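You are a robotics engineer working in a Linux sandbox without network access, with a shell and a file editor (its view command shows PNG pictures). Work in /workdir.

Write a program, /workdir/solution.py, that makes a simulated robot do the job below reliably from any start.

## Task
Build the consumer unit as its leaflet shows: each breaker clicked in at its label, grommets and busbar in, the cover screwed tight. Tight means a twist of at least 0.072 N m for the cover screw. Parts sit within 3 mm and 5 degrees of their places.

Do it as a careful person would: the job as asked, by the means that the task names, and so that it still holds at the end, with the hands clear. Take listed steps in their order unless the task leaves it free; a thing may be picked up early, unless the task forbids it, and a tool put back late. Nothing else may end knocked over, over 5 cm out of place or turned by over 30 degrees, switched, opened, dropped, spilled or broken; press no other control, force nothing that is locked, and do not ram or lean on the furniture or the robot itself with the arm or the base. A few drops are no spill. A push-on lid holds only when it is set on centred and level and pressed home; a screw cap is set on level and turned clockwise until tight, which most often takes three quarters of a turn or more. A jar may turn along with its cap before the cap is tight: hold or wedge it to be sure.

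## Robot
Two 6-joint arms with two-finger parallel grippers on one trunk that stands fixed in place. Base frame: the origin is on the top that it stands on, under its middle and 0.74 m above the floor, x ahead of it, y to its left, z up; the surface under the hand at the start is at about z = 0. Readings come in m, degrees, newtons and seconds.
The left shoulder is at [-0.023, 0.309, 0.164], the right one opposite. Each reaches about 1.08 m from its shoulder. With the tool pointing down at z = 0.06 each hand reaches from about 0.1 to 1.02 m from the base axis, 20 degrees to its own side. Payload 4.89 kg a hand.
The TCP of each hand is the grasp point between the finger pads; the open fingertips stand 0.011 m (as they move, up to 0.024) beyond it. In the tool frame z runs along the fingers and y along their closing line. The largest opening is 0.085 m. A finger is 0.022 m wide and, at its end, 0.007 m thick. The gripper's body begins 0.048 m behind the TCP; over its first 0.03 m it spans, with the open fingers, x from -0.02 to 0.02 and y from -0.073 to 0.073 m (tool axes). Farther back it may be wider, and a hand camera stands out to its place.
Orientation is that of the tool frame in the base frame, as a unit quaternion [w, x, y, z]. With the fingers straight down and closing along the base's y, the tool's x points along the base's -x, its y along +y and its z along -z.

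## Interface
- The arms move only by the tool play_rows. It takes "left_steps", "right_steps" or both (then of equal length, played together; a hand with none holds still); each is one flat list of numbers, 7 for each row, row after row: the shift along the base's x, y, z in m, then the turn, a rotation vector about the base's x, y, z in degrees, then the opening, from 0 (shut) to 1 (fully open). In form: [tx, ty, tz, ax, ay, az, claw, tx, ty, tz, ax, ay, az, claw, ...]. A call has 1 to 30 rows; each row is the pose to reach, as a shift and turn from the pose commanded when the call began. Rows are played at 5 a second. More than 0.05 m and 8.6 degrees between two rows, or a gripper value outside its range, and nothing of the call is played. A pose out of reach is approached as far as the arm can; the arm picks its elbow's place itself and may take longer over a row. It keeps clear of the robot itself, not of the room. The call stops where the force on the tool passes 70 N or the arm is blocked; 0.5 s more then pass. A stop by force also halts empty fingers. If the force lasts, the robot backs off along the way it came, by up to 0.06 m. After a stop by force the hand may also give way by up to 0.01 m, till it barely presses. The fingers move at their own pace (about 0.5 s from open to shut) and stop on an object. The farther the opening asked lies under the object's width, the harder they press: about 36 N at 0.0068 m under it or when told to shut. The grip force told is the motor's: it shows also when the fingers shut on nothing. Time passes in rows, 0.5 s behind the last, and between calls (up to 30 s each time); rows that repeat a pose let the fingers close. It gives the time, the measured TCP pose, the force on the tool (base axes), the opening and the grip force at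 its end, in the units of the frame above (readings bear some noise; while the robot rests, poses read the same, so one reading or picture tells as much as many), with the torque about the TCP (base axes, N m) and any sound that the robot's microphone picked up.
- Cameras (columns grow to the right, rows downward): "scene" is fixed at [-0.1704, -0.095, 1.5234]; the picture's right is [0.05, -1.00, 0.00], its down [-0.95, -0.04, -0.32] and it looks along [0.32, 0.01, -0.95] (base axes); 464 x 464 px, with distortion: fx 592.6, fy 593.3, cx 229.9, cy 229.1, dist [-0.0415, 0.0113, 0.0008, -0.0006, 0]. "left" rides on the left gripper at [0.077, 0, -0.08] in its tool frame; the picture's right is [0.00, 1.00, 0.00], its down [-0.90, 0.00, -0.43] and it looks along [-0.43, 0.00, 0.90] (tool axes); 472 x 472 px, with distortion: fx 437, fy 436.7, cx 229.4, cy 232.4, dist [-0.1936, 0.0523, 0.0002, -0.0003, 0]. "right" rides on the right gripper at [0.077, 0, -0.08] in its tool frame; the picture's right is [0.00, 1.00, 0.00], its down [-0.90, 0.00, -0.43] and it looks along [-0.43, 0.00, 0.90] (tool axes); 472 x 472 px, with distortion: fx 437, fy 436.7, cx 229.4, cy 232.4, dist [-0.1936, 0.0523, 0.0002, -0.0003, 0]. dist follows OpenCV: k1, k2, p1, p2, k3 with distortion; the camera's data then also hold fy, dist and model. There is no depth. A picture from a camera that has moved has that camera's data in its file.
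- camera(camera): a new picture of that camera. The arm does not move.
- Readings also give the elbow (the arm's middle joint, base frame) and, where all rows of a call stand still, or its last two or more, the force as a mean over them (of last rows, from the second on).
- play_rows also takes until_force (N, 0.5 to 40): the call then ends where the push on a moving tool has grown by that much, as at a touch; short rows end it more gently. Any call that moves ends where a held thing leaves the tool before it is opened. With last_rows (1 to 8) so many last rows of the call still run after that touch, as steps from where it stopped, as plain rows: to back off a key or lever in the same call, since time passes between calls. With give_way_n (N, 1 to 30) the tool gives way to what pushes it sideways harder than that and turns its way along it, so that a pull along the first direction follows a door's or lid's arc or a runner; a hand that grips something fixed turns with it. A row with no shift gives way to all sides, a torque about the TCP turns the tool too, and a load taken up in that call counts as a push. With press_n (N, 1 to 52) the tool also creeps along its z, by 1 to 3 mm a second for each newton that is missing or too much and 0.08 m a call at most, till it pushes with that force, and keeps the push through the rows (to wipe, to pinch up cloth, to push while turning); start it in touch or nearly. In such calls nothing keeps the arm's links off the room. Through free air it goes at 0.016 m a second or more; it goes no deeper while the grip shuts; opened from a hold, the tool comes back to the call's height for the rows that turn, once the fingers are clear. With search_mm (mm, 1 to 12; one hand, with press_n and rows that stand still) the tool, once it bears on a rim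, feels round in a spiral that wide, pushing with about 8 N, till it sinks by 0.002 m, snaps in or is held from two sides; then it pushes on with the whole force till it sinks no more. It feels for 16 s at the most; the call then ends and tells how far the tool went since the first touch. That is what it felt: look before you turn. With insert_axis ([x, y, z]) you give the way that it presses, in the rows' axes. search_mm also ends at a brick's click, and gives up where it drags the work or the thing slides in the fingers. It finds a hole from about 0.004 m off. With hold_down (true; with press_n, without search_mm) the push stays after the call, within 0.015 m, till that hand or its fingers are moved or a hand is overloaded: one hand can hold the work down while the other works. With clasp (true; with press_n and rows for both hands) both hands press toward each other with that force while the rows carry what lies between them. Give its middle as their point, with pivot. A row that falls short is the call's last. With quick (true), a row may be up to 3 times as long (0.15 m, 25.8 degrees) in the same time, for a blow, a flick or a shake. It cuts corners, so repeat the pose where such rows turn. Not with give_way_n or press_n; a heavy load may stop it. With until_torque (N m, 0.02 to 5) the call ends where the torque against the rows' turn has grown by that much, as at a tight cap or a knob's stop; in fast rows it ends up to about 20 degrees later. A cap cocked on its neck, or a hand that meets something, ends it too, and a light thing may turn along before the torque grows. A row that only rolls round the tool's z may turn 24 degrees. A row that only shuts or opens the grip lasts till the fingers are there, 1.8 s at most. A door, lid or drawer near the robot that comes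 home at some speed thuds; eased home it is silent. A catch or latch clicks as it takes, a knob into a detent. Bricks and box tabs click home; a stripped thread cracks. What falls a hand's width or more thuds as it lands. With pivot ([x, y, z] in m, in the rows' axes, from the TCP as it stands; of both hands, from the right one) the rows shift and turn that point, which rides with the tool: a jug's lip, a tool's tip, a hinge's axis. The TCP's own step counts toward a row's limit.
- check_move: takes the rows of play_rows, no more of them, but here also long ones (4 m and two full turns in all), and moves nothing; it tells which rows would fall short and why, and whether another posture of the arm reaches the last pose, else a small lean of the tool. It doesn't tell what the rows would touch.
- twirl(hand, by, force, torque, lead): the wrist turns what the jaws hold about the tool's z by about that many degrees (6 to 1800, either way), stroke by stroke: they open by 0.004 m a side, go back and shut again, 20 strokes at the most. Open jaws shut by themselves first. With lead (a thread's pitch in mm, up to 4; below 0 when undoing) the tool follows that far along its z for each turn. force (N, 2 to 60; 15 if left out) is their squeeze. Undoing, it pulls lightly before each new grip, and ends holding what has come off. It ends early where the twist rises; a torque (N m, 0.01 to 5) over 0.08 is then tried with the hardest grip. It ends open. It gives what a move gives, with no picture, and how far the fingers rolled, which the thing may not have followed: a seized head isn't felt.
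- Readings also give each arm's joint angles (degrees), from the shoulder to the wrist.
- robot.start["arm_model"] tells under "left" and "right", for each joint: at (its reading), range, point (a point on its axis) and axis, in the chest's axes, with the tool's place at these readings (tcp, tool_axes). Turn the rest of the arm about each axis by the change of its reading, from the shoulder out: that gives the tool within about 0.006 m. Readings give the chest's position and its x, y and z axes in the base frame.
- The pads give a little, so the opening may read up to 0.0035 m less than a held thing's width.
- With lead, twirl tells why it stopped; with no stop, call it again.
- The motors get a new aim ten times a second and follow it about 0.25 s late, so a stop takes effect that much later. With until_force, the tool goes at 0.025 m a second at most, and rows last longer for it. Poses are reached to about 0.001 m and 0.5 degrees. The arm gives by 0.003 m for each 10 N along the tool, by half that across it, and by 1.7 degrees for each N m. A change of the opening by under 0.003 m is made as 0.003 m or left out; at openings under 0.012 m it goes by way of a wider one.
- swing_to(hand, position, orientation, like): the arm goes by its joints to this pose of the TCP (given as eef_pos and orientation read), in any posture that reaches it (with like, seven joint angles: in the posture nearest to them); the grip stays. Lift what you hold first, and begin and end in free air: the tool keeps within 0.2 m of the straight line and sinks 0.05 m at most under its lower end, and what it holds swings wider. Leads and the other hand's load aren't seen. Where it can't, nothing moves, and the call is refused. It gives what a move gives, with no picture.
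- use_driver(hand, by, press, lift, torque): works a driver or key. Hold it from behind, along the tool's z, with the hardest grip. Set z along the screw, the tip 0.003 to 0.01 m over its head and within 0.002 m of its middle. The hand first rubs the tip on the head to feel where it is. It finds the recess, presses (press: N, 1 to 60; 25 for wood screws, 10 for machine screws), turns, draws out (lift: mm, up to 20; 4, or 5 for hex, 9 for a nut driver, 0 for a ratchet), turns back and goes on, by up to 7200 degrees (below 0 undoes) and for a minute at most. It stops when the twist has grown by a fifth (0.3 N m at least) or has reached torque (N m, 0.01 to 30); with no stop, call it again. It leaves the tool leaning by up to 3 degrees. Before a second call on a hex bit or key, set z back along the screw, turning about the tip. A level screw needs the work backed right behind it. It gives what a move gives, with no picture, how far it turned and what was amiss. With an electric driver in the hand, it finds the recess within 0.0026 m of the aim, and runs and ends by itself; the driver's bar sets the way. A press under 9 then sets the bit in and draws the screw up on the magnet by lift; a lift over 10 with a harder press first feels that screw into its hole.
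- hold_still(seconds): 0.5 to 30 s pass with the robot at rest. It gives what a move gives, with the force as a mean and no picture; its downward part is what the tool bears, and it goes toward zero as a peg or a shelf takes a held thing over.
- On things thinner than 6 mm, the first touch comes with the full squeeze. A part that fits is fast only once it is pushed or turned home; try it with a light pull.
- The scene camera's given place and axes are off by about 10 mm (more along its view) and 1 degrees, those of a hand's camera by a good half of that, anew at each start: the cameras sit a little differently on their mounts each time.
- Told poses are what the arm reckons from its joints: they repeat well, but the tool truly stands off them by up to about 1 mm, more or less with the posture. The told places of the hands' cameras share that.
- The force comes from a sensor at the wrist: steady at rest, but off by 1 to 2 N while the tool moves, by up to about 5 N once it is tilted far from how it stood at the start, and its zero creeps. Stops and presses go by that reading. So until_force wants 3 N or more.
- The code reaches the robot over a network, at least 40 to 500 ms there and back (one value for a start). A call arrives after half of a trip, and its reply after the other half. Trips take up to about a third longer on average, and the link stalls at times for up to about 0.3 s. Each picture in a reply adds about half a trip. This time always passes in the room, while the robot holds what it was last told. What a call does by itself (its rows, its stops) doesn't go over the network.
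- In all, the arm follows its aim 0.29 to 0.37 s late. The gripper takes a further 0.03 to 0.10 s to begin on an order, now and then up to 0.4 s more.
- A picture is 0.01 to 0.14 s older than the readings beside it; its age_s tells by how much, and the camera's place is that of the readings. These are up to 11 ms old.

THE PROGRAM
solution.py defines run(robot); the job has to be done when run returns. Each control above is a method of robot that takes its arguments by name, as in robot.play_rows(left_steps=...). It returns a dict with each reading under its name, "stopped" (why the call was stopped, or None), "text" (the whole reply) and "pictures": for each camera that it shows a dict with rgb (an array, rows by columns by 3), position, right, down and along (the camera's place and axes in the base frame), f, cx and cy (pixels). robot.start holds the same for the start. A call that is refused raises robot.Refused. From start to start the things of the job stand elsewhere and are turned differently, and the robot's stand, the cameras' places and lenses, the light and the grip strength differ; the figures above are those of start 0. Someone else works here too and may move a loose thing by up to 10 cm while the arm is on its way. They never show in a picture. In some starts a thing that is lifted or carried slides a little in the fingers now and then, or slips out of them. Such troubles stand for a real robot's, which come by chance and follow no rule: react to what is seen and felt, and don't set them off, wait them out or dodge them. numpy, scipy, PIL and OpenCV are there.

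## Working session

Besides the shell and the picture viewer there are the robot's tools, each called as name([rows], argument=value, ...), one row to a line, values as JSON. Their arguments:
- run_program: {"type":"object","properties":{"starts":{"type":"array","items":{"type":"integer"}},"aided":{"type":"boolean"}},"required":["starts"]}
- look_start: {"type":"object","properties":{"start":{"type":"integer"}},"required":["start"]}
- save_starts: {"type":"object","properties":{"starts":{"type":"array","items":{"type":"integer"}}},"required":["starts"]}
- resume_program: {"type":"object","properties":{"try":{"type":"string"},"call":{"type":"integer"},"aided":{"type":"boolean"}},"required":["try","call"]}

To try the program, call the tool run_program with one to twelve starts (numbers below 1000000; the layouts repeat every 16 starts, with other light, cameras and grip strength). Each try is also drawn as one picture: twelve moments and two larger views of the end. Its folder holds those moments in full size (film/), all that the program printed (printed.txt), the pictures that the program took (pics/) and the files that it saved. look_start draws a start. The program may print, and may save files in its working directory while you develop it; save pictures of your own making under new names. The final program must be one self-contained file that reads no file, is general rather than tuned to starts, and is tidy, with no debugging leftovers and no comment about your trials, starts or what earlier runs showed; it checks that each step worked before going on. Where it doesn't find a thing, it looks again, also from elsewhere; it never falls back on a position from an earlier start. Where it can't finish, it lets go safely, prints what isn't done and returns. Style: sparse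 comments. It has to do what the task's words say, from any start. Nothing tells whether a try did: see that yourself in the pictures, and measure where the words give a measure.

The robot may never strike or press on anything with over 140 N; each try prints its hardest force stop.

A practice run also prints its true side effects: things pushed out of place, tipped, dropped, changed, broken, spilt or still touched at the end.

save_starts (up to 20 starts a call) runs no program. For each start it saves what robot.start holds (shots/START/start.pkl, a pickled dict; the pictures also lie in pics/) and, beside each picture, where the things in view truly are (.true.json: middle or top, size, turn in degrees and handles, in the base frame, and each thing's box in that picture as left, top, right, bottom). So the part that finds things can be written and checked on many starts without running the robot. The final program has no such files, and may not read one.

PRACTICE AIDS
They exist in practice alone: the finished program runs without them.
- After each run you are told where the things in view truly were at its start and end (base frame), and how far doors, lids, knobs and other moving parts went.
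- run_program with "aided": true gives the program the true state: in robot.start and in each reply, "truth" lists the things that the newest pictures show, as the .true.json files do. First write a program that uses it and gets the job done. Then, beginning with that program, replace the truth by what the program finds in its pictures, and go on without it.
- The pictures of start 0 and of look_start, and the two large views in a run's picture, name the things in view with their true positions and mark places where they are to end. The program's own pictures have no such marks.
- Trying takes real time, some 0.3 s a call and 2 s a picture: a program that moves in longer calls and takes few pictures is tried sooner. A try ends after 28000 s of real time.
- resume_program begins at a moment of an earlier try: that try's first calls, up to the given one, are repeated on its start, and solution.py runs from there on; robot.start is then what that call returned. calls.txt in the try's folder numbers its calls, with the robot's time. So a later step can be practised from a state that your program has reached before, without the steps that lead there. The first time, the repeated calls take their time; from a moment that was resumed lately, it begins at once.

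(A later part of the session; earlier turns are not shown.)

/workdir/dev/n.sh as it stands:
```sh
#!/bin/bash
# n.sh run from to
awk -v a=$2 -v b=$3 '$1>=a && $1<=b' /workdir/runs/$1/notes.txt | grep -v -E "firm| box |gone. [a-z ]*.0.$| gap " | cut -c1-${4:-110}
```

```bash
cd /workdir; cat src/h_bench.py src/i_plan.py
```

```text
# ---------------------------------------------------------------- what is on the table

NEARBY, WIDE = spread((6, 6, 0.4), (0.4, 0.4, 5)), (14, 8, 4, 3, 2, 2)


def block_out(x, y, height):
    return Thing("unseen", Shape([box("grey", x, y, (0, height))], 10000), pose())


def misfits(parts, T, views, others):
    """How unlike each of these parts of one kind the thing at T is; breakers differ by their levers."""
    if parts[0].paint is None:
        return [0] * len(parts)
    shape = breaker_shape(BREAKERS[parts[0].paint][1], "red")
    levers = [contrast(tones(shape, place, views, others), "red", "white") for place in (T, T @ HALF_TURN)]
    return [(max if part.paint == "white" else min)(unlikeness(lever, part.paint) for lever in levers) for part in parts]


def fit_part(part, T, views, others, loyalty=0.0, **options):
    """Like fit, but whichever way round the part shows best; the other way has to win by loyalty."""
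    fits = [fit(part.shape, place, views, others=others, **options) for place in part.look_alikes(T)]
    return max(fits, key=lambda f: (f[1] - 0.4) * f[2] + loyalty * (f is fits[0]))


class Bench:
    """The robot, and what it knows of the table."""

    def __init__(self, robot):
        self.robot = robot
        self.arms = [Arm(self, name) for name in HANDS]
        self.things, self.lost, self.specks, self.shunned, self.floor = [], inventory(), [], [], 0.27
        self.unseen = [block_out((710, 1500), 1500, 420)] + [Thing("foot", FLANGE, pose(a.chain.base)) for a in self.arms]
        self.stands = [MAST[0]] + [Thing("foot", FOOT, pose(arm.chain.base)) for arm in self.arms]

    def obstacles(self):
        return self.things + self.unseen

    def named(self, name):
        return [t for t in self.things if t.name == name]

    def besides(self, *things):
        return [t for t in self.things if t not in things]

    def find_box(self):
        for arm in self.arms:
            for x, y in itertools.product((0.35, 0.2, 0.5), (0, -0.22, 0.22, -0.44, 0.44)):
                view = arm.look_at((x, y, 0), 0.46, angles((10, 25)))
                if view is not None:
                    T, score, count = spot_box(view, np.array([x, y]), 0.1, pose(), 180)
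                    if score > 0.6 and count > 200:
                        return T
        raise Trouble("the box is nowhere to be seen")

    def calibrate(self, arm, T):
        views, side = [], np.sign(arm.chain.base[1])
        for sights in (((110, 25), (45, 45), (0, 5), (-45, 45), (-110, 25)), ((80, 15), (20, 30), (-20, 30), (-80, 15))):
            for yaw, lean in sights:
                views.append(arm.look_at(T[:3, 3] + 0.04 * Z, 0.36, angles((lean, 25), side * yaw + np.array([-20, 0, 20]))))
            views = [v for v in views if v]
            arm.box, score = calibrate(arm.mount, T, views)
            if score > 0.55:
                return views
        raise Trouble(f"the {arm.name} camera's pictures of the box don't agree")

    def sights(self, arm, shifted):
        """Points that this hand looks at to scan its side of the table."""
        points = [self.centre + [x, y, 0] for k, y in enumerate(np.linspace(-0.42, 0.42, 7))
                  for x in ((-0.22, 0.05), (0.05, -0.22))[k % 2]]
        own = points[6:] if arm.name == "left" else points[:6][::-1]
        return [p + shifted * np.array([0.05, 0.03, 0]) for p in own]

    def scan(self, arm, k=0):
        leans = ((0, 15, 30), (20, 30, 5), (30, 15, 0))[k]
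        return [v for v in (arm.look_at(p, 0.41, angles(leans)) for p in self.sights(arm, (0, 1, -1)[k])) if v]

    def survey(self):
        T, views = self.find_box(), []
        self.centre = T[:3, 3] * [1, 1, 0]
        self.area = np.array([(-0.06, self.centre[1] - 0.58), (0.67, self.centre[1] + 0.62)])
        for arm in self.arms:
            views += self.calibrate(arm, T) + self.scan(arm)
            T = arm.box
        self.box = Thing("box", BASE, blend(self.arms[0].box, self.arms[1].box, 0.5))
        self.things = [self.box]
        for k in range(3):
            views += [view for arm in self.arms[::-1] if k for view in self.scan(arm, k)]
            survey = Survey(views, *self.area)
            self.take_stock(survey, k)
            if not self.lost:
                break
        for part in [part for part in self.lost if part.kind.grips]:
            self.search(part)
        self.specks, self.labels = self.likely_screws(survey, 4), self.read_labels(views)
        self.fence()

    def fence(self):
        """From here on the hands may go low, except beyond what has been looked at."""
        for (_, y), s in zip(self.area, (-1, 1)):
            self.unseen += [block_out((160, 1500), (y / MM, s * 2000), 70),
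                            block_out((440, 1500), (y / MM - s * 40, s * 2000), 275),
                            block_out(1500, (s * max(abs(y) / MM + 150, 720), s * 2000), 200)]
        self.floor = 0.1

    def place(self, part, T):
        part.T, part.felt = T, False
        self.lost.remove(part)
        self.things.append(part)

    def take_stock(self, survey, depth, hints=()):
        """Places the lost things that the survey shows, the large ones first; the others get their likeliest poses.

        depth is 0 for the first survey; later ones allow for more."""
        def add(*names, least=0.55):
            lost = {KINDS[name]: [part for part in self.lost if part.kind is KINDS[name]] for name in names}
            wanted = [(kind, kind.plain, kind.rests[:None if depth else kind.usual], len(parts)) for kind, parts in lost.items() if parts]
            best = survey.pick_out(wanted, self.things + self.stands, depth > 0, self.slots() + list(hints))
            found = [thing for score, thing in best if score > least - 0.03 * depth]
            note("   best", *((names, round(s, 2), t.middle.round(3).tolist()) for s, t in best)) if depth and best else 0
            for kind, parts in lost.items():
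                seen = [t for t in found if t.name is kind]
                others = [self.things + [t for t in found if t is not thing] for thing in seen]
                costs = [misfits(parts, thing.T, survey.views, rest) for thing, rest in zip(seen, others)]
                for i, k in zip(*linear_sum_assignment(np.reshape(costs, (len(seen), len(parts))))):
                    T = seen[i].T
                    self.place(parts[k], T if kind.twin is None else fit_part(parts[k], T, survey.views, others[i], reaches=(3, 2))[0])
                for part, (_, thing) in zip((p for p in parts if p in self.lost), (f for f in best if f[1].name is kind and f[1] not in seen)):
                    part.T = thing.T

        survey.forget(self.things if depth else [])
        for name in ("cover", "rack", "holder"):
            add(name, least=0.65)
        survey.forget(self.things)
        add("leaflet")
        add("block")
        for block, driver in itertools.product(self.named("block"), [p for p in self.lost if p.name == "driver"]):
            T, score, _ = fit_part(driver, block.T @ driver.kind.rests[0], survey.views, self.things, reaches=(3, 2))
            note("driver", score)
            if score > 0.4:
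                self.place(driver, T)
        survey.forget(self.things if depth else self.named("leaflet") + self.named("driver"))
        add(1, 2, least=0.58)
        if not depth:
            self.things += survey.foreign(self.things + self.stands)
        survey.forget(self.things)
        add("grommet", "busbar", least=0.53)

    def slots(self):
        """Where grommets and busbar may stand in their rack."""
        places = [("grommet", shift(x, 0, 0.008)) for x in (-0.14, -0.08, -0.02)] + [("busbar", shift(0.1, 0, 0.0075))]
        return [(KINDS[name], T @ place) for rack in self.named("rack") for T in (rack.T, rack.T @ HALF_TURN) for name, place in places]

    def likely_screws(self, survey, most):
        survey.forget(self.things + self.stands)
        specks = [p for _, p in survey.specks(most + 8)]
        return [p for p in specks if ((p[:2] > self.area[0] + 0.06) & (p[:2] < self.area[1] - 0.06)).all()][:most]

    def look_round(self, point, distance, count, others=(), views=()):
        """So many pictures of a point from different sides, beginning with the views at hand."""
        def fresh(yaw, lean, _):
            return all(unit(point - v.T[:3, 3]) @ rz(yaw) @ ry(-lean) @ -Z < 0.95 for v in views)

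        views = list(views)
        arms = sorted(self.arms, key=lambda a: abs(np.linalg.norm(point - a.chain.base) - 0.45) + 0.15 * a.parked)
        for farther, arm in itertools.product((0, 0.1), arms):
            while len(views) < count and (
                    view := arm.look_at(point, distance + farther, [a for a in angles((20, 35, 5, 50)) if fresh(*a)], others)):
                views.append(view)
        return views

    def surveys(self, part):
        """Ever wider looks at the table, from where the part was last; with hints at how the lost parts may lie."""
        if part.T is not None:
            last, middle, views = part.T, part.middle * [1, 1, 0] + 0.03 * Z, []
            for distance, count, reach in ((0.3, 3, 0.16), (0.42, 6, 0.23), (0.3, 9, 0.23))[:2 if part.shape is SCREW else 3]:
                views, hints = self.look_round(middle, distance, count, views=views), [(part.kind, T) for T in (last, dropped(part.shape, last, self.things))]
                if len(views) > 4 and part.shape is not SCREW:
                    edges = loose_edges(views, middle, reach, self.things)
                    hints += [(kind, T) for kind in {p.kind for p in self.lost} for T in fallen_poses(kind.plain, *edges, self.things, views)]
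                yield Survey(views, middle[:2] - reach, middle[:2] + reach), hints
        views = []
        for k in (1, 2):
            views += [view for arm in sorted(self.arms, key=lambda a: a.parked) for view in self.scan(arm, k)]
            yield Survey(views, *self.area), []

    def has_left(self, thing, views):
        """Whether the pictures that show its place all fail to show the thing."""
        scores = []
        for view in views:
            _, score, count = fit(thing.shape, thing.T, [view], NEARBY, reaches=WIDE[1:], others=self.besides(thing))
            scores += [score] if count > 50 else []
            if max(scores, default=0) > 0.48:
                return False
        note("gone?", thing.name, np.array(scores + [0]))
        return len(scores) > 1

    def search(self, part):
        """Finds a part that has gone astray, and any other that is seen to have moved."""
        self.things, self.lost = self.besides(part), [part]
        if part.shape is SCREW and self.find_screw(part, self.specks if part.T is None else [part.middle]):
            return
        for k, (survey, hints) in enumerate(self.surveys(part)):
            for thing in [t for t in self.things if isinstance(t, Part) and not t.done and t.shape not in (SCREW, LEAFLET_BULK)]:
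                if self.has_left(thing, survey.views):
                    self.things.remove(thing)
                    self.lost.append(thing)
            if any(thing.shape is not SCREW for thing in self.lost):
                self.take_stock(survey, max(1, k), hints)
            if part.shape is SCREW and part in self.lost:
                self.find_screw(part, self.likely_screws(survey, 3))
            note("search", len(survey.views), [t.name for t in self.lost], part.middle if part.T is not None else "", part.T[2, :3] if part.T is not None else "")
            if not any(thing.kind.grips for thing in self.lost):
                return
        raise Trouble("can't find the " + " and the ".join(thing.name for thing in self.lost))

    def find_screw(self, screw, specks):
        """Has a close look at one speck after the other."""
        for speck in specks:
            self.specks = [p for p in self.specks if np.linalg.norm(p - speck) > 0.008]
            views = self.look_round(speck, 0.22, 2, self.things)
            T, score = lying_screw(speck, views, self.things, 12) if views else (None, 0)
            note("speck", speck, score)
            if score > 0.66:
                self.place(screw, T)
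                return True
        return False

    def read_labels(self, views):
        """The middle of each breaker's place along the rail, by the colours of the label strip."""
        paints, ways, costs = [p for p in BREAKERS for _ in range(BREAKERS[p][1])], np.arange(-81, 82, 18) * MM, []
        for x in ways:
            P = carry(self.box.T, [(x, 0.072, 0.044), (x, 0.072, 0.0505)])
            facing = [v for v in views if unit(v.T[:3, 3] - P[0]) @ self.box.T[:3, 1] < -0.3 and v.sees(P, [self.box]).all()]
            if not facing:
                raise Trouble("the labels can't be read")
            ratio = np.median([np.log(np.divide(*(v.sample(v.project(P))[:, 0] + 1))) for v in facing], 0)
            costs.append([unlikeness(ratio, p) for p in paints])
        labels = np.array(paints)[linear_sum_assignment(costs)[1]]
        return {BREAKERS[p][0]: ways[labels == p].mean() for p in BREAKERS}


# ---------------------------------------------------------------- choosing a hand and a grip

CARRY_Z = 0.112


def approach(tool):
    """The pose from which the hand comes in along its fingers."""
    return tool @ shift(z=-max(0.08, (0.13 - tool[2, 3]) / max(-tool[2, 2], 0.5)))


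def hoist(shape, T, tool):
    """The tool pose that takes a part at T clear of all that stands on the table."""
    if shape is SCREW and T[2, 3] < 0.02:
        return approach(tool)
    return shift(z=max(0.025, CARRY_Z - carry(T, shape.corners)[:, 2].min())) @ tool


class Move:
    """Taking a part with this arm and grip to a target: a pose on the table, or at last one in the box's frame."""

    def __init__(self, cost, arm, grip, target, final):
        self.cost, self.arm, self.grip, self.target, self.final = cost, arm, grip, target, final


# Least clearances, to the room and to the robot. The hand's model has room to spare, so the last ones may still do.
ROOMY, SETTING, USUAL, TIGHT = (0.008, 0.008), (0.005, 0.004), (0.002, 0.001), (0.0005, 0.001)
SQUEEZE, BOLD = (0.0003, -0.003), (-0.006, -0.008)
STEEP, RUBBING = 0.45, 20


def is_at(T, goal):
    far, angle = apart(T, goal)
    return far < 0.0025 and angle < 3


def downward(grip, T):
    return -(T @ grip.T)[2, 2]


class Planner:
    def __init__(self, bench, part, without=()):
        self.bench, self.part, self.without, self.spaces = bench, part, [part, *without], {}
        self.holds = list(itertools.product(bench.arms, part.kind.grips))

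    def space(self, arm, gap):
        if (arm, gap) not in self.spaces:
            self.spaces[arm, gap] = arm.space(gap, without=self.without)
        return self.spaces[arm, gap]

    def cost(self, arm, grip, T, margins=USUAL):
        """How awkward it is to take or leave the part at T like this; infinite where it can't be done."""
        tool = T @ grip.T
        if tool[2, 2] > -0.05 or moved(tool, hand_balls(grip.width - 0.002))[:, 2].min() < 0.0003:
            return np.inf
        if self.space(arm, grip.opening).of_hand(tool) < margins[0]:
            return np.inf
        top = hoist(self.part.shape, T, tool)
        way = [arm.chain.ik(P, margin=5) for P in (tool, blend(tool, top, 0.025 / apart(tool, top)[0]), top, approach(tool))]
        if any(q is None or q[2] < 18 or not 14 < q[4] < 166 for q in way) or np.ptp(way, axis=0).max() > 70:
            return np.inf
        gaps = np.inf
        for q in way:
            gaps = np.minimum(gaps, self.space(arm, grip.opening).gaps(q))
            if (gaps < [*margins, 0]).any():
                return np.inf
        if min(self.space(arm, grip.opening).of_hand(P) for end in (top, approach(tool)) for P in line(tool, end, 0.015)) < margins[0]:
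            return np.inf
        stretch = max(0, 40 - way[0][2]) / 40 + 0.3 * np.linalg.norm(tool[:3, 3] - arm.chain.base)
        rubs = self.space(arm, grip.width).of_hand(tool) < min(0.0003, margins[0])
        tightness = max(0, 1 - min(gaps[0], gaps[1] + 0.003) / 0.01) + np.maximum(-gaps[:2], 0) @ [500, 1000]
        return tightness + grip.cost + stretch + RUBBING * rubs

    def options(self, T, holds, margins):
        costs = [(self.cost(arm, grip, T, margins), arm, grip) for arm, grip in holds]
        return sorted((c for c in costs if c[0] < np.inf), key=lambda c: c[0])

    def endings(self, places, holds=None):
        """The ways to put the part in one of these places."""
        holds = holds or [hold for hold in self.holds if hold[1].final]
        goals = [place @ turn(rz(360 * k / self.part.ways)) for place in places for k in range(self.part.ways)]
        moves = [Move(cost, arm, grip, goal, True) for goal in goals
                 for cost, arm, grip in self.options(self.bench.box.T @ goal, holds, TIGHT)]
        return [move for move in moves if move.cost < RUBBING] or moves

    def rests(self):
        """The part's ways to lie, beginning with the present one."""
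        rests = self.part.kind.rests
        rests = rests + [rest @ HALF_TURN for rest in rests if abs(rest[2, 2]) < 0.1]
        present = max(rests, key=lambda rest: rest[2, :3] @ self.part.T[2, :3])
        return [present] + [rest for rest in rests if rest is not present]

    def spots(self, rest):
        """Free places on the table, the handiest first."""
        bench, shape = self.bench, self.part.shape
        (_, low), (_, high) = bench.area
        points = np.array(list(itertools.product(np.arange(0.12, 0.56, 0.02), np.arange(low + 0.12, high - 0.12, 0.02), [0.004])))
        specks = [Thing("speck", SCREW, pose(p)) for p in bench.specks + bench.shunned]
        solids = Solids([t for t in bench.obstacles() + bench.stands + specks if t is not self.part])
        free = solids.gaps(np.c_[points, np.zeros(len(points))])
        way = np.linalg.norm(points - self.part.middle, axis=1) + np.linalg.norm(points - bench.box.middle, axis=1)
        rest, tried = pose(-carry(rest, shape.centre) * [1, 1, 0]) @ rest, []
        for k in np.argsort(0.15 * way - np.minimum(free, 0.09)):
            if free[k] > 0.02 and all(np.linalg.norm(points[k] - p) > 0.035 for p in tried):
                tried.append(points[k])
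                places = [pose(points[k] * [1, 1, 0], rz(yaw)) @ rest for yaw in range(0, 360, 30)]
                yield [T for T in places if solids.gaps(moved(T, part_balls(shape))).min() > 0.012]

    def landings(self, rest, onward):
        """Spot by spot, the free places from which one of the onward holds, if any are given, can take the part again."""
        holds = [hold for hold in onward or () if downward(hold[1], rest) > STEEP]
        for places in itertools.islice(self.spots(rest), 30 if holds or onward is None else 0):
            yield [T for T in places if onward is None or any(self.cost(*hold, T, ROOMY) < np.inf for hold in holds)]

    def to_table(self, rest, starts, onward=None):
        """A move to the handiest landing with one of the starts, one of the best if it can be."""
        starts = [start for start in starts if downward(start[2], rest) > STEEP][:16]
        good = sum(start[0] < starts[0][0] + 2.5 for start in starts)
        for some in filter(None, (starts[:good], starts[good:])):
            for places in self.landings(rest, onward):
                moves = [Move(first + cost - downward(grip, T), arm, grip, T, False) for T in places
                         for first, arm, grip in some for cost in [self.cost(arm, grip, T, SETTING)] if cost < np.inf]
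                if moves:
                    return min(moves, key=lambda m: m.cost)
        return None

    def feeders(self, onward):
        """The holds that can lay the part down for one of the onward holds."""
        found = []
        for rest in self.rests():
            places = [T for spot in self.landings(rest, onward) for T in spot]
            found += [hold for hold in self.holds if hold not in found and downward(hold[1], rest) > STEEP
                      and any(self.cost(*hold, T, SETTING) < np.inf for T in places)]
        return found

    def starts(self, margins, failed=()):
        options = self.options(self.part.T, self.holds, margins)
        return [option for option in options if option[1:] not in failed] or [o for o in options if failed.count(o[1:]) < 3]

    def rescue(self, failed):
        """A move to the table by a makeshift grip; the part lands on one of its faces, or else as it is."""
        part, room = self.part, Solids([t for t in self.bench.obstacles() if t is not self.part])
        fitting = (grip for grip in makeshift_grips(part.shape, part.T)
                   if room.gaps(moved(part.T @ grip.T, hand_balls(grip.opening))).min() > SQUEEZE[0]
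                   and not any((np.array(apart(grip.T, tried.T)) < [0.008, 14]).all() for _, tried in failed))
        starts = (start for grip in fitting for start in self.options(part.T, [(arm, grip) for arm in self.bench.arms], SQUEEZE))
        starts = sorted(itertools.islice(starts, 60), key=lambda start: start[0])
        moves = (self.to_table(rest, starts) for rest in self.rests() + [resting(part.shape, part.T[:3, :3])])
        return next(filter(None, moves), None)

    def next_move(self, places, margins, failed=()):
        """Straight to one of the places if one grip will do, else to the table, nearer to such a grip."""
        starts, endings = self.starts(margins, failed), self.endings(places)
        endings = [end for end in endings if is_at(self.part.T, self.bench.box.T @ end.target)] or endings
        direct = [Move(cost + end.cost, arm, grip, end.target, True)
                  for cost, arm, grip in starts for end in endings if end.arm is arm and end.grip is grip]
        if direct or not starts or self.part.name == "driver":
            return min(direct, key=lambda m: m.cost, default=None)
        onward = list(dict.fromkeys((end.arm, end.grip) for end in endings))
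        for level in range(3):
            onward = self.feeders(onward) if level else onward
            for rest in self.rests():
                if move := self.to_table(rest, starts, onward):
                    return move
        return None
```

```bash
cd /workdir; dev/n.sh 036_start70 88 140 260; sed -n 105,140p runs/036_start70/calls.txt | cut -c1-260
```

```text
90 DROP grommet [-50.5, -53.8, 117.6]
92 TROUBLE the grommet slipped
98    best (('grommet', 'busbar'), np.float64(0.32), [0.191, -0.046, 0.015])
98 search 3 ['grommet'] [0.19, -0.05, 0.02] [-0.0, -0.0, 1.0]
105    best (('grommet', 'busbar'), np.float64(0.58), [0.422, -0.107, 0.031])
105 search 6 [] [0.42, -0.11, 0.03] [0.02, -0.01, -1.0]
105 plan grommet right False 28.4 0.98
108 locate grommet 0.89 [-0.25, 0.01, 0.0] 0.94 hidden
111 locate grommet 0.0 [0.0, 0.0, 0.0] 0.0 hidden
111 down [0.49, 0.71, -0.73] 0.33
113 TROUBLE stopped in row 2 (right hand): the force on the tool changed by as much as was asked; the 
123    best (('grommet', 'busbar'), np.float64(0.58), [0.42, -0.108, 0.039])
123 search 3 [] [0.42, -0.11, 0.04] [-0.13, -0.13, -0.98]
123 plan grommet right False 28.63 0.93
125 locate grommet 0.0 [0.0, 0.0, 0.0] 0.0 hidden
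128 locate grommet 0.0 [0.0, 0.0, 0.0] 0.0 hidden
128 down [0.31, -0.02, 0.34] 0.52
130 TROUBLE stopped in row 2 (right hand): the force on the tool changed by as much as was asked; the 
132 again the grommet slipped
133 again the grommet slipped
134 again stopped in row 4 (right hand): the force on the tool passed its limit at 70 N (the reading
135 again stopped in row 4 (right hand): the force on the tool passed its limit at 98 N (the reading
135 == FAILED grommet 2 stopped in row 4 (right hand): the force on the tool passed its limit at 98 N (the reading
105 266.7 s camera
106 301.3 s play_rows
107 307.1 s play_rows
108 307.2 s camera
109 309.1 s play_rows
110 312.7 s play_rows
111 312.8 s camera
112 319.0 s play_rows
113 320.3 s play_rows
114 321.7 s play_rows
115 323.1 s play_rows
116 324.6 s play_rows
117 328.9 s play_rows
118 330.4 s play_rows
119 330.5 s camera
120 333.1 s play_rows
121 333.2 s camera
122 337.7 s play_rows
123 337.8 s camera
124 358.5 s play_rows
125 358.6 s camera
126 360.4 s play_rows
127 364.0 s play_rows
128 364.1 s camera
129 370.3 s play_rows
130 371.6 s play_rows
131 372.9 s play_rows
132 374.3 s play_rows
133 375.9 s play_rows
134 377.4 s play_rows
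135 378.9 s play_rows
136 380.0 s play_rows
137 381.5 s play_rows
138 385.7 s play_rows
139 391.0 s play_rows
```

```bash
cd /workdir; cat src/d_room.py src/f_parts.py
```

```text
# ---------------------------------------------------------------- clearances

class Solids:
    """Posed blocks and cylinders, to measure distances to."""

    def __init__(self, things):
        rows = [(t.T[:3, :3], carry(t.T, t.shape.mid[k]), t.shape.half[k], t.shape.round[k])
                for t in things for k in np.flatnonzero(t.shape.solid)]
        R, mid, self.half, self.round = (np.array(c) for c in zip(*rows))
        self.axes = np.concatenate(R, 1)
        self.offset = np.einsum("mij,mi->mj", R, mid).ravel()

    def gaps(self, balls):
        d = np.abs(balls[:, :3] @ self.axes - self.offset).reshape(len(balls), -1, 3)
        d[:, self.round, 0] = np.hypot(d[:, self.round, 0], d[:, self.round, 1])
        d[:, self.round, 1] = 0
        d -= self.half
        out = np.maximum(d, 0)
        return (np.sqrt((out * out).sum(-1)) + np.minimum(d.max(-1), 0)).min(1) - balls[:, 3]


def moved(T, balls):
    return np.c_[carry(T, balls[:, :3]), balls[:, 3]]


@functools.lru_cache(256)
def hand_balls(gap):
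    """Balls that fill the gripper in the tool frame; the bulky ones have some room to spare."""
    tip, g = tip_reach(gap) / MM, gap / 2 / MM
    balls = [(0, 0, -105, 42), (0, 0, -140, 45), (83, 0, -92, 23), (58, 0, -103, 12),
             (-43, 0, -81, 21), (-43, 0, -99, 21), (0, 0, -67, 22)]
    for s in (-1, 1):
        balls += [(x, s * (g + 3.6), tip - z, 3.6) for x in (-7.4, 0, 7.4) for z in (3.6, 11, 18, 26, 34)]
        balls += [(x, s * (g + y), tip, 0) for x in (-11, 11) for y in (0, 7.2)]
        balls += [(0, s * (g + 7), tip - z, 7.5) for z in (13, 22, 31)]
        balls += [(x, s * (g + y), tip - z, 10) for x in (-10, 10) for y, z in ((8, 49), (20, 48))]
        balls += [(0, s * 24, -72, 23), (0, s * 56, -68, 18), (0, s * (36 + 0.6 * g), tip - 66, 17)]
    return np.array(balls) * MM


@functools.lru_cache(64)
def part_balls(shape):
    """Small balls along the edges of a carried part."""
    P = shape.outline(shape.centre + X)[0]
    _, first = np.unique(np.round(P / 0.008), axis=0, return_index=True)
    P = np.r_[P[first], shape.corners] if not shape.round[shape.solid].any() else P[::2]
    return np.c_[P, np.zeros(len(P))]


def overlaps(thing, others):
    balls = moved(thing.T, np.r_[part_balls(thing.shape), [[*thing.shape.centre, 0]]])
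    return bool(others) and Solids(others).gaps(balls).min() < -0.003


def finger_shape(gap):
    tip, g = tip_reach(gap) / MM, gap / 2 / MM
    pieces = []
    for s in (-1, 1):
        pieces += [box("black", 11.8, (s * (g - 0.7), s * (g + 8.5)), (tip - 39, tip + 0.8)),
                   box("black", 9, (s * g, s * (g + 15)), (tip - 39, tip - 3)),
                   box("black", 20, (s * (g - 2), s * (g + 32)), (-70, tip - 34))]
    return Shape(pieces, 1000)


def tube(r, length):
    return Shape([rod("grey", 0, 0, r, (0, length))], 1000)


FLANGE = tube(76, 30)
FOOT = Shape([rod("grey", 0, 0, 76, (0, 95), solid=False), rod("grey", 0, 0, 77, (37, 95)), rod("grey", 0, 0, 62, (37, 232))], 1000)
HOUSING, UPPER_TUBE, ELBOW, FORE_TUBE = tube(63, 150), tube(52, 425), tube(60, 270), tube(44, 392)
WRIST_TUBE, KNUCKLE = tube(42, 250), tube(42, 160)
GRIPPER = Shape([rod("grey", 0, 0, 42, (-300, -78)), box("grey", 21, 74, (-90, 25)),
                 box("grey", (-57, 102), 20, (-112, -70))], 1000)
MAST = [Thing("mast", Shape([rod("grey", 0, 0, 48, (0, 80)), box("grey", (-100, 68), 28, (80, 104))], 1000), pose()),
        Thing("mast", Shape([rod("grey", 0, 0, 18, (0, 700)), rod("grey", 0, 0, 110, (700, 1100))], 1000), pose((0, 0, 0.1), ry(-14)))]
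SELF_MARGIN = 0.016


def arm_things(chain, q):
    """The links, from the base to the hand."""
    T, side, shoulder, elbow, wrist, out = chain.frames(q)
    across = aiming(side, Z)
    links = [(FOOT, pose(chain.base)), (HOUSING, pose(shoulder + 0.062 * side, across)),
             (UPPER_TUBE, pose(shoulder + 0.138 * side, aiming(elbow - shoulder, side))),
             (FORE_TUBE, pose(elbow + 0.007 * side, aiming(wrist - elbow, side))),
             (ELBOW, pose(elbow - 0.058 * side, across)), (WRIST_TUBE, pose(wrist - 0.06 * side, across)),
             (KNUCKLE, pose(wrist + SIDE * side - 0.055 * out, aiming(out, side))), (GRIPPER, T)]
    return [Thing("arm", shape, place) for shape, place in links]


def arm_balls(chain, q):
    """The tool pose, and balls along the upper arm, the forearm and the wrist."""
    T, side, shoulder, elbow, wrist, out = chain.frames(q)
    knuckle, top = wrist + SIDE * side, T[:3, 3] - HAND * T[:3, 2]

    def row(a, b, n, r):
        return np.c_[a + np.linspace(0, 1, n)[:, None] * (b - a), np.full(n, r)]

    heel = shoulder - 0.03 * unit(elbow - shoulder)
    upper = [row(shoulder + 0.1 * side, shoulder + 0.175 * side, 3, 0.066), row(heel + 0.138 * side, elbow + 0.138 * side, 9, 0.062),
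             row(elbow - 0.02 * side, elbow + 0.17 * side, 4, 0.07)]
    fore = row(elbow, wrist, 9, 0.052)
    joints = [row(wrist - 0.025 * side, knuckle, 5, 0.05), row(knuckle - 0.025 * out, top, 4, 0.05),
              row(top - 0.025 * T[:3, 2], top + 0.07 * T[:3, 2], 4, 0.05)]
    return T, np.concatenate(upper), fore, np.concatenate(joints)


class Space:
    """Tells how clear of the room and of the robot a posture of one arm is."""

    def __init__(self, chain, things, other_arm, stalls, gap, load=None, floor=0.0):
        self.chain, self.stalls, self.floor = chain, stalls, floor
        self.room, self.robot = Solids(things), Solids(other_arm + MAST)
        self.hand = hand_balls(gap) if load is None else np.r_[hand_balls(gap), load]
        self.knuckles = (np.abs(self.hand[:, 1]) > gap / 2 + 0.012) & (self.hand[:, 3] > 0.009)

    def of_hand(self, T):
        return self.room.gaps(moved(T, self.hand)).min()

    def gaps(self, q):
        """To the room, to the robot itself, and down to the floor level."""
        T, upper, fore, wrist = arm_balls(self.chain, q)
        hand, own = moved(T, self.hand), arm_things(self.chain, q)
        balls = np.r_[hand, wrist, fore, upper]
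        bulk = np.where(balls[:, 3] > 0.015, 0.007, 0)
        bulk[:len(hand)] -= 0.011 * self.knuckles
        n, m = len(hand) + len(wrist), len(balls) - len(upper)
        robot = min((self.robot.gaps(balls) + bulk).min(), (Solids(own[:3]).gaps(balls[:n]) + bulk[:n]).min(),
                    Solids(own[3:4]).gaps(hand).min() + 0.007)
        robot = min([robot - SELF_MARGIN] + [effort(q, stall) - 0.04 for stall in self.stalls])
        room = self.room.gaps(balls)
        room[m:] *= 6  # the upper arm's way is known closely, and it can't be lifted
        return np.array([room.min(), robot, (balls[:m, 2] - balls[:m, 3]).min() - self.floor])


LEVERS = np.radians([0.6, 0.6, 0.5, 0.3, 0.27, 0.12])
WAY_MARGINS = np.array([0.018, 0.008, 0.0])


def effort(a, b):
    """Roughly how far the hand goes between two postures."""
    return np.linalg.norm((a - b) * LEVERS, axis=-1)


def route(space, start, goal, margins, rounds=500):
    """Postures that lead from start to goal; near its ends the way may be as tight as they are."""
    ends = [(q, np.minimum(space.gaps(q) - 0.001, margins)) for q in (start, goal)]

    def fits(q):
        need = np.min([margins] + [gaps for end, gaps in ends if effort(q, end) < 0.15], 0)
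        return (space.gaps(q) >= need).all()

    def free(a, b):
        n = math.ceil(effort(a, b) / 0.02)
        return all(fits(a + (b - a) * k / n) for k in sorted(range(1, n + 1), key=lambda k: -(k & -k)))

    def shorten(way):
        if len(way) < 3:
            return way
        far = next(k for k in range(len(way) - 1, 0, -1) if k == 1 or free(way[0], way[k]))
        return way[:1] + shorten(way[far:])

    if free(start, goal):
        return [start, goal]
    for rise in (0.04, 0.1, 0.2):
        way = [start, *(space.chain.ik(shift(z=rise) @ space.chain.fk(q)) for q in (start, goal)), goal]
        if all(q is not None for q in way) and all(free(a, b) for a, b in zip(way, way[1:])):
            return shorten(way)
    rng, trees = np.random.default_rng(1), [[[start]], [[goal]]]
    for k in range(rounds):
        aim = start + rng.random(6) * (goal - start) + rng.normal(size=6) * (15 + k / 8) * [1, 0.6, 0.8, 0.8, 0.6, 1.5]
        aim = np.clip(aim, space.chain.limits[:, 0] + 5, space.chain.limits[:, 1] - 5)
        aim[4] = np.clip(aim[4], 8, 165)
        for side, longest in ((k % 2, 0.25), (1 - k % 2, np.inf)):
            branch = min(trees[side], key=lambda way: effort(way[-1], aim))
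            aim = branch[-1] + (aim - branch[-1]) * min(1, longest / max(effort(branch[-1], aim), 1e-9))
            if not free(branch[-1], aim):
                break
            trees[side].append(branch + [aim])
        else:
            return shorten(trees[0][-1] + trees[1][-1][-2::-1])
    return None


# ---------------------------------------------------------------- the parts and the ways to hold them

HALF_TURN = turn(rz(180))
RAIL_Z, SLOT_Y, SLOT_Z, NOTCH_Y, NOTCH_Z, RIM_Z, LID_Z = np.array([17.2, -35, 54.5, 73.45, 51.5, 82.7, 86.3]) * MM
NOTCHES, HOLES = np.array([-60, 0, 60]) * MM, np.array([-104, 104]) * MM
BREAKERS = {"red": ("main switch", 2), "black": ("earth leakage breaker", 2), "purple": ("oven breaker", 1),
            "yellow": ("hob breaker", 1), "blue": ("socket breaker", 1), "orange": ("fan breaker", 1),
            "green": ("lighting breaker", 1), "white": ("blanking piece", 1)}


def resting(shape, R):
    return pose((0, 0, -(shape.corners @ R[2]).min()), R)


class Grip:
    """The TCP's pose on a part, the width that it holds, and the opening that it comes and goes with."""

    def __init__(self, T, width, opening, cost, final):
        self.T, self.width, self.opening, self.cost, self.final = T, width, opening, cost, final


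def grips(across, width, spares, tips, cost=0.0, final=False, ahead=-Z):
    """tips holds (the middle of the fingertips in mm, the hand's lean from ahead about the closing line)."""
    found = []
    for (tip, lean), (k, spare), side in itertools.product(tips, enumerate(spares), (1, -1)):
        R = aiming(from_rotvec(math.radians(lean) * across) @ ahead, side * across)
        T = pose(np.array(tip) * MM - tip_reach(width * MM - 0.002) * R[:, 2], R)
        found.append(Grip(T, width * MM, (width + 2 * spare) * MM, cost + 0.3 * k + final * abs(lean) / 20, final))
    return found


def leaning(leans, low):
    """Fingertips that lean both ways, with their lower corner at this height."""
    return [((0, 0, low + 11 * math.sin(math.radians(a))), s * a) for a in leans for s in (-1, 1)]


def pinches(shape, R):
    """Where pads that close along R's y meet opposite faces, as (cost, width, the middle of the fingertips)."""
    spans = shape.corners @ R
    xs, zs = (np.arange(spans[:, k].min() - lead, spans[:, k].max() + 0.012, 0.002) for k, lead in ((0, 0.012), (2, 0.0275)))
    plane = np.array([(x, 0, z) for x in xs for z in zs]) @ R.T
    low, high = (np.lib.stride_tricks.sliding_window_view(
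        s * (50 - 50 * np.minimum(shape.cast(50 * s * R[:, 1], plane - 50 * s * R[:, 1])[0], 2)).reshape(len(xs), -1), (11, 16))
        for s in (-1, 1))
    for i, k in itertools.product(range(0, low.shape[0], 3), range(low.shape[1])):
        a, b = low[i, k].min(), high[i, k].max()
        area = 4 * ((low[i, k] < a + MM) & (high[i, k] > b - MM)).sum()
        if area >= 12 and 0.006 < b - a < 0.05 and (k < 5 or k % 3 == 0):
            tip = R @ [xs[i + 5], (a + b) / 2, zs[k + 15] + MM]
            yield 2 + 12 / math.sqrt(area) + np.linalg.norm(tip - shape.centre) / 0.04, round(b - a, 3), tip


def makeshift_grips(shape, T):
    """Many ways to pinch a part that lies awkwardly, the best first; it will turn to suit a hand that is askew."""
    twists = [(abs(a) / 20 + abs(b) / 8, turn(rz(a) @ rx(b))) for a in (0, -20, 20, -40, 40) for b in (0, -12, 12)]
    solids, found = Solids([Thing("part", shape, pose())]), []
    for across, angle in itertools.product((X, Y, Z), range(0, 360, 15)):
        R = aiming(from_rotvec(math.radians(angle) * across) @ np.roll(across, 1), across)
        if T[2, :3] @ R[:, 2] < -0.45:
            found += [(cost + more, width, pose(tip, R) @ twist) for cost, width, tip in pinches(shape, R) for more, twist in twists]
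    for cost, width, tip in sorted(found, key=lambda f: f[0]):
        for tool in (tip @ side @ shift(z=-tip_reach(width - 0.002)) for side in (pose(), HALF_TURN) if (T @ tip)[2, 3] > 0):
            for opening in width + np.array([0.007, 0.014, 0.022]):
                if solids.gaps(moved(tool, hand_balls(opening))).min() > 0.0025:
                    yield Grip(tool, width, opening, cost, False)
                    break


class Kind:
    """rests are the ways to lie on the table, the usual ones first; after the turn twin, a part looks much the same."""

    def __init__(self, plain, rests, holds=(), usual=1, twin=None):
        self.plain, self.rests, self.grips, self.usual, self.twin = plain, rests, holds, usual, twin


def breaker_kind(ways):
    plain = breaker_shape(ways, None)
    holds = grips(Y, 44.2, (9, 5), [((x, 0, 49), 0) for x in ((-4, 4) if ways == 1 else (0,))], final=True)
    holds += grips(Y, 44.2, (9, 5), leaning((25, 45, 60, 90), 48.5))
    holds += grips(X, 18 * ways - 0.5, (7,), [((0, 0, 44), 0)] + leaning((25, 50), 42), 0.5)
    for s, end in itertools.product((-1, 1), repeat=2):
        holds += grips(Z, 45.5, (8,), [((0, 36 * end, 22.75), a) for a in (0, -30 * s * end)], 1.0, ahead=s * X)
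    return Kind(plain, [resting(plain, R) for R in (rz(0), ry(90), rx(90))], holds, ways, HALF_TURN)


def grommet_kind():
    holds = grips(Y, 9, (8, 4), [((0, 0, 14), 0)], final=True)
    holds += grips(Y, 9, (8, 4), [((x, 0, 18), 0) for x in (-5, 0, 5)], 0.5, True)
    holds += grips(Y, 9, (8, 4), leaning((25, 45), 12) + leaning((25,), 17) + [((0, 0, 12), a) for a in (-135, 135)])
    holds += grips(X, 34, (7,), [((0, 0, 16), 0)] + [((0, s * y, z), -s * a) for s in (-1, 1)
                                                     for y, z, a in ((4.3, 12, 45), (-3.4, 15, 90))], 0.5)
    rests = [resting(GROMMET, R) for R in (rz(0), rx(90), ry(90), rx(180))]
    return Kind(GROMMET, rests, holds, twin=rests[3])


def busbar_kind():
    def tab(*tips):
        return [((0, s * y, z), -s * a) for y, z, a in tips for s in (-1, 1)]

    holds = grips(X, 21.4, (7,), tab((3, 16, 0), (3.5, 18, 20), (5.4, 15.6, 35)), final=True)
    holds += grips(X, 21.4, (7,), tab((-3.4, 26.5, 90), (1, 20, 65)))
    return Kind(BUSBAR, [pose(), resting(BUSBAR, rx(90))], holds, 2)


def screw_kind():
    """In a tight place the hand leans, with a corner of the fingertips at or beyond the screw, and may be turned askew."""
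    def cornered(x, across, beyond):
        side = np.cross(Z, across)
        return [([x, 0, 0.5] + np.sign(a) * (11 * from_rotvec(math.radians(a) * across) @ side + beyond * side), a)
                for a in (0, -15, 15, -30, 30, -40, 40, -50, 50, -60, 60)]

    holds = [grip for grip in grips(Y, 8.9, (5,), [((8, 0, 0.5), 0)], final=True) if grip.T[0, 0] > 0]
    for askew in range(-75, 91, 15):
        across, cost = rz(askew) @ Y, 0.3 + min(abs(askew), 60) / 30
        if abs(askew) < 45:
            holds += grips(across, 8.9, (5, 3.5), cornered(1.6, across, 0), cost)
        else:
            holds += grips(across, 4.6, (11,), cornered(-4.5, across, 3), cost)
            holds += grips(across, 4.6, (11,), cornered(-4.5, across, 0), cost + 1.5)
    for grip in holds:
        grip.T = inv(SCREW_LYING) @ grip.T
    return Kind(SCREW, [SCREW_LYING], holds)


KINDS = {
    1: breaker_kind(1), 2: breaker_kind(2), "grommet": grommet_kind(), "busbar": busbar_kind(), "screw": screw_kind(),
    "cover": Kind(COVER, [shift(z=0.006)], grips(Y, 11, (5,), [((0, 36.95, 7), 0)], final=True), twin=HALF_TURN),
    "driver": Kind(DRIVER, [shift(z=0.006)], grips(Y, 42, (12,), [((0, 0, 185), 0)], final=True), twin=HALF_TURN),
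    "rack": Kind(RACK, [pose()]), "holder": Kind(HOLDER, [pose()]), "block": Kind(BLOCK, [pose()]),
    "leaflet": Kind(LEAFLET, [pose((0, 0, 0.005), rx(55))]),
}


class Part(Thing):
    """A thing of the job. In its place it may stand in so many ways, evenly turned about z."""

    def __init__(self, name, ways=1, kind=None, shape=None, paint=None):
        self.kind, self.ways, self.paint = KINDS[kind or name], ways, paint
        self.done = self.felt = False
        super().__init__(name, shape or self.kind.plain, None)

    def look_alikes(self, T):
        return [T] if self.kind.twin is None or self.paint == "white" or self.felt else [T, T @ self.kind.twin]


def inventory():
    parts = [Part(name, 1 + (paint == "white"), width, None if paint == "white" else breaker_shape(width, paint), paint)
             for paint, (name, width) in BREAKERS.items()]
    parts += [Part(name, 2) for name in ("grommet", "grommet", "grommet", "busbar")]
    parts += [Part(name) for name in ("cover", "rack", "holder", "block")]
    return parts + [Part("leaflet", shape=LEAFLET_BULK), Part("driver", 12)]
```

```bash
cd /workdir; cat dev/rec.py; cat dev/ins.py | head -60; sed -n 1,400p runs/036_start70/log.txt | awk '$1>=105' | cut -c1-420 | head -70; ls runs/036_start70
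```

```text
# ---- development only: recording
import pickle, time, sys, traceback, glob, os
class Rec:
    def __init__(s, robot, n=0):
        s.r, s.start, s.Refused, s.n = robot, robot.start, robot.Refused, n
        s.f = open('rec.pkl', 'ab'); s.put('start', {}, robot.start); s.log = open('log.txt', 'a'); s.clock = 0; s.truth = robot.start.get('truth')
    def put(s, name, kw, reply):
        r = dict(reply)
        if r.get('pictures'): r['pictures'] = {k: dict(p, rgb=cv2.imencode('.png', np.asarray(p['rgb']))[1]) for k, p in r['pictures'].items()}
        pickle.dump((name, kw, r), s.f); s.f.flush()
    def __getattr__(s, name):
        if name.startswith('__'): raise AttributeError(name)
        def call(**kw):
            s.n += 1
            try: reply = getattr(s.r, name)(**kw)
            except s.Refused as e:
                s.put(name, kw, {'refused': str(e)}); print(s.n, name, 'REFUSED', e, file=s.log, flush=True); raise
            s.put(name, kw, reply); s.clock = reply.get('clock', s.clock); s.truth = reply.get('truth') or s.truth
            h = next((k[:-6] for k in kw if k.endswith('_steps')), kw.get('hand', kw.get('camera')))
            o = {k: v for k, v in kw.items() if not k.endswith('_steps')}
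            t = reply['text']; t = t.split('chest axes')[-1].split('\n', 1)[1:] if 'chest axes' in t else [t]
            print(s.n, s.clock, name, h, len(kw.get(f'{h}_steps', [])) // 7, o, reply.get(f'{h}_eef_pos', ''), reply.get(f'{h}_ft_force', ''), reply.get(f'{h}_finger_gap', ''), ' | '.join(t).replace('\n', ' | ')[:600], file=s.log, flush=True)
            return reply
        return call
def save_state(bench, name):
    r = bench.robot; bench.robot = None
    class P(pickle.Pickler):
        def persistent_id(s, o):
            if isinstance(o, type) and o.__name__ in globals() and globals()[o.__name__] is o: return ('g', o.__name__)
            if isinstance(o, Kind): return ('k', next(k for k, v in KINDS.items() if v is o))
            if isinstance(o, Shape):
                for k, v in globals().items():
                    if v is o: return ('g', k)
    with open('state_%s_%d.pkl' % (name, r.n), 'wb') as f: P(f).dump(bench)
    bench.robot = r
def load_state(path):
    class U(pickle.Unpickler):
        def persistent_load(s, p): return KINDS[p[1]] if p[0] == 'k' else globals()[p[1]]
    b = U(open(path, 'rb')).load()
    b.__dict__.setdefault('shunned', [])
    for t in b.things: t.__dict__.setdefault('felt', False)
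    for a in b.arms: a.__dict__.setdefault('stalls', []); a.__dict__.setdefault('hold', 0.0)
    return b
REC = [None]
def note(*a):
    f = lambda x: np.round(x, 1 if np.abs(x).max() > 3 else 2).tolist() if isinstance(x, np.ndarray) else round(float(x), 4 if abs(x) < .1 else 2) if isinstance(x, (float, np.floating)) else str(x)[:90]
    if REC[0] is not None:
        with open('notes.txt', 'a') as h: print(getattr(REC[0], 'n', ''), *map(f, a), file=h)
def resume(robot, path):
    """continue from a saved state"""
    path = glob.glob('/workdir/runs/' + path)[0]
    r = REC[0] = Rec(robot, int(path.split('_')[-1][:-4])); b = load_state(path); b.robot = r
    for a in b.arms: a.read(robot.start)
    return r, b
def true_of(r, name, p):
    return min((t for t in r.truth or [] if t['name'] == name), key=lambda t: np.linalg.norm(t['centre'] - p), default=None)
def devrun(robot, path=None, last=99):
    t = time.time()
    if path and ',' in path:
        def off(p):
            b = load_state(glob.glob('/workdir/runs/' + p)[0])
            return sum(np.linalg.norm(a.T[:3, 3] - robot.start[a.name + '_eef_pos']) for a in b.arms)
        path = min(path.split(','), key=off)
    if path: r, b = resume(robot, path); first = int(path.split('state_')[1][:2]) + 1
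    else: r = REC[0] = Rec(robot); b = Bench(r); first = 0
    try:
        for k, (name, step) in list(enumerate(steps(b)))[first:last + 1]:
            note('==', k, name, round(r.clock), round(time.time() - t)); step(); save_state(b, '%02d' % k)
        note('== DONE', round(r.clock), round(time.time() - t), round(time.process_time()), __import__('resource').getrusage(0).ru_maxrss // 1000)
    except (Trouble, robot.Refused) as e: note('== FAILED', name, e); print('FAILED', name, e)
    except Exception: note('== CRASH'); open('crash.txt', 'w').write(traceback.format_exc()); print(traceback.format_exc()[-200:]); return
    if last == 99: Work(b).clear_hands()
from t_det import *
def run_views(d,state='survey'):
    b=load_state(sorted(glob.glob(f'/workdir/runs/{d}/state_{state}_*.pkl'))[0]); b2,vs=views_of(d)
    for a,a2 in zip(b.arms,b2.arms): a2.mount[:]=a.mount; a2.box=a.box
    return b,{v.call:v for v in vs}
def rviews(d,state):
    """views of any run (also resumed), with mounts from a saved state; keyed by call number"""
    b=load_state(glob.glob('/workdir/runs/'+state)[0]); recs=records(d); V={}
    try: n0=int(open(glob.glob(f'/workdir/runs/{d}/log.txt')[0]).readline().split()[0])-1
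    except Exception: n0=0
    for k,(n,kw,r) in enumerate(recs):
        if 'left_eef_pos' in r:
            for a in b.arms: a.read(r)
        if n=='camera':
            a=b.arms[HANDS.index(kw['camera'])]
            class Rb: camera=staticmethod(lambda camera,r=r:decode(r))
            b.robot=Rb; v=a.look(); v.arm=a; v.call=k+n0; v.tool=a.T; v.gap=a.gap; v.truth=r.get('truth'); V[v.call]=v
    return b,V
def bgr(v,gam=.8): return (255*(np.clip(v.rgb,0,255)[...,::-1]/255)**gam).astype(np.uint8)
105 266.6 camera left 0 {'camera': 'left'}    taken
106 301.3 play_rows left 19 {} [-0.106, 0.2492, 0.5846] [0.8, -1.0, -0.9] 0.0851 
107 307.1 play_rows right 24 {} [0.4456, -0.1058, 0.1298] [-0.3, -0.1, 0.4] 0.0308 
108 307.1 camera right 0 {'camera': 'right'}    taken
109 309.1 play_rows right 4 {'until_force': 20} [0.4404, -0.106, 0.1079] [-0.5, 0.1, -0.1] 0.0308 
110 312.7 play_rows right 14 {'until_force': 6} [0.4284, -0.1025, 0.0482] [-0.7, -0.3, 0.0] 0.0308 
111 312.7 camera right 0 {'camera': 'right'}    taken
112 319.0 play_rows right 3 {} [0.4272, -0.1027, 0.0483] [-6.1, -2.9, 0.4] 0.0151 
113 320.3 play_rows right 11 {'until_force': 20} [0.4271, -0.1028, 0.0483] [-2.4, -1.1, -2.6] 0.0143 stopped in row 2 (right hand): the force on the tool changed by as much as was asked; the commanded pose now lies on the row's line, as far along as the tool got
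114 321.7 play_rows right 10 {'until_force': 30} [0.427, -0.1028, 0.0485] [-3.3, -1.4, -3.1] 0.014 stopped in row 2 (right hand): the force on the tool changed by as much as was asked; the commanded pose now lies on the row's line, as far along as the tool got
115 323.1 play_rows right 8 {'until_force': 30} [0.427, -0.103, 0.05] [-3.5, -1.1, -0.2] 0.0137 stopped in row 2 (right hand): the force on the tool changed by as much as was asked; the commanded pose now lies on the row's line, as far along as the tool got
116 324.6 play_rows right 3 {} [0.4273, -0.1031, 0.0491] [-0.1, 0.2, 0.1] 0.0311 
117 328.9 play_rows right 10 {'until_force': 20} [0.442, -0.1058, 0.1297] [-0.3, 0.4, -0.2] 0.0311 
118 330.4 play_rows right 4 {} [0.4312, -0.1405, 0.2257] [-0.4, 0.6, 0.1] 0.0851 
119 330.4 camera right 0 {'camera': 'right'}    taken
120 333.1 play_rows right 9 {} [0.4549, -0.1167, 0.225] [-0.1, 0.2, 0.3] 0.0851 
121 333.1 camera right 0 {'camera': 'right'}    taken
122 337.7 play_rows right 18 {} [0.3982, -0.1322, 0.2253] [0.2, 0.1, 0.4] 0.0851 
123 337.7 camera right 0 {'camera': 'right'}    taken
124 358.5 play_rows right 8 {} [0.4546, -0.098, 0.1305] [0.0, -0.2, 0.7] 0.0311 
125 358.5 camera right 0 {'camera': 'right'}    taken
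126 360.4 play_rows right 4 {'until_force': 20} [0.4484, -0.1002, 0.1116] [-0.5, 0.0, 0.6] 0.0311 
127 364.0 play_rows right 14 {'until_force': 6} [0.4279, -0.1074, 0.0561] [0.0, -0.9, 0.4] 0.0311 
128 364.0 camera right 0 {'camera': 'right'}    taken
129 370.3 play_rows right 3 {} [0.4282, -0.1076, 0.056] [2.7, -1.7, -0.7] 0.0199 
130 371.6 play_rows right 11 {'until_force': 20} [0.4282, -0.1076, 0.0562] [-1.0, -0.6, 0.0] 0.0185 stopped in row 2 (right hand): the force on the tool changed by as much as was asked; the commanded pose now lies on the row's line, as far along as the tool got
131 372.9 play_rows right 10 {'until_force': 30} [0.4283, -0.1076, 0.0568] [-1.6, 0.0, 0.3] 0.0165 stopped in row 2 (right hand): the force on the tool changed by as much as was asked; the commanded pose now lies on the row's line, as far along as the tool got
132 374.3 play_rows right 8 {'until_force': 30} [0.4282, -0.1076, 0.0573] [-2.0, -0.3, -0.6] 0.0143 stopped in row 2 (right hand): the force on the tool changed by as much as was asked; the commanded pose now lies on the row's line, as far along as the tool got
133 375.9 play_rows right 20 {} [0.4308, -0.1083, 0.0799] [-0.3, -0.6, 0.7] 0.0081 stops so far: 1, the hardest at 70 N | stopped in row 5 (right hand): the force on the tool passed its limit at 70 N (the readings are from after the stop); the commanded pose is now the measured one
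134 377.4 play_rows right 18 {} [0.4305, -0.1071, 0.0814] [-2.3, -1.0, -0.3] 0.0109 stops so far: 2, the hardest at 70 N | stopped in row 4 (right hand): the force on the tool passed its limit at 70 N (the readings are from after the stop); the commanded pose is now the measured one
135 378.9 play_rows right 15 {} [0.4302, -0.1057, 0.0825] [-2.9, -4.2, 0.1] 0.0157 stops so far: 3, the hardest at 98 N | stopped in row 4 (right hand): the force on the tool passed its limit at 98 N (the readings are from after the stop); the commanded pose is now the measured one
136 380.0 play_rows right 6 {'until_force': 5} [0.43, -0.1059, 0.0825] [-1.7, -1.6, 0.2] 0.0143 stops so far: 3, the hardest at 98 N | stopped in row 2 (right hand): the force on the tool changed by as much as was asked; the commanded pose now lies on the row's line, as far along as the tool got
137 381.5 play_rows right 3 {} [0.4303, -0.106, 0.0824] [-0.5, 0.4, 0.9] 0.03 stops so far: 3, the hardest at 98 N
138 385.7 play_rows right 10 {'until_force': 20} [0.4395, -0.1024, 0.162] [-0.3, 0.2, 0.5] 0.03 stops so far: 3, the hardest at 98 N
139 391.0 play_rows right 22 {} [-0.1062, -0.2482, 0.5843] [-0.4, 0.1, 0.3] 0.03 stops so far: 3, the hardest at 98 N
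calls.txt
film
film.png
log.txt
notes.txt
pics
printed.txt
rec.pkl
solution.py
state_00_53.pkl
state_01_80.pkl
```

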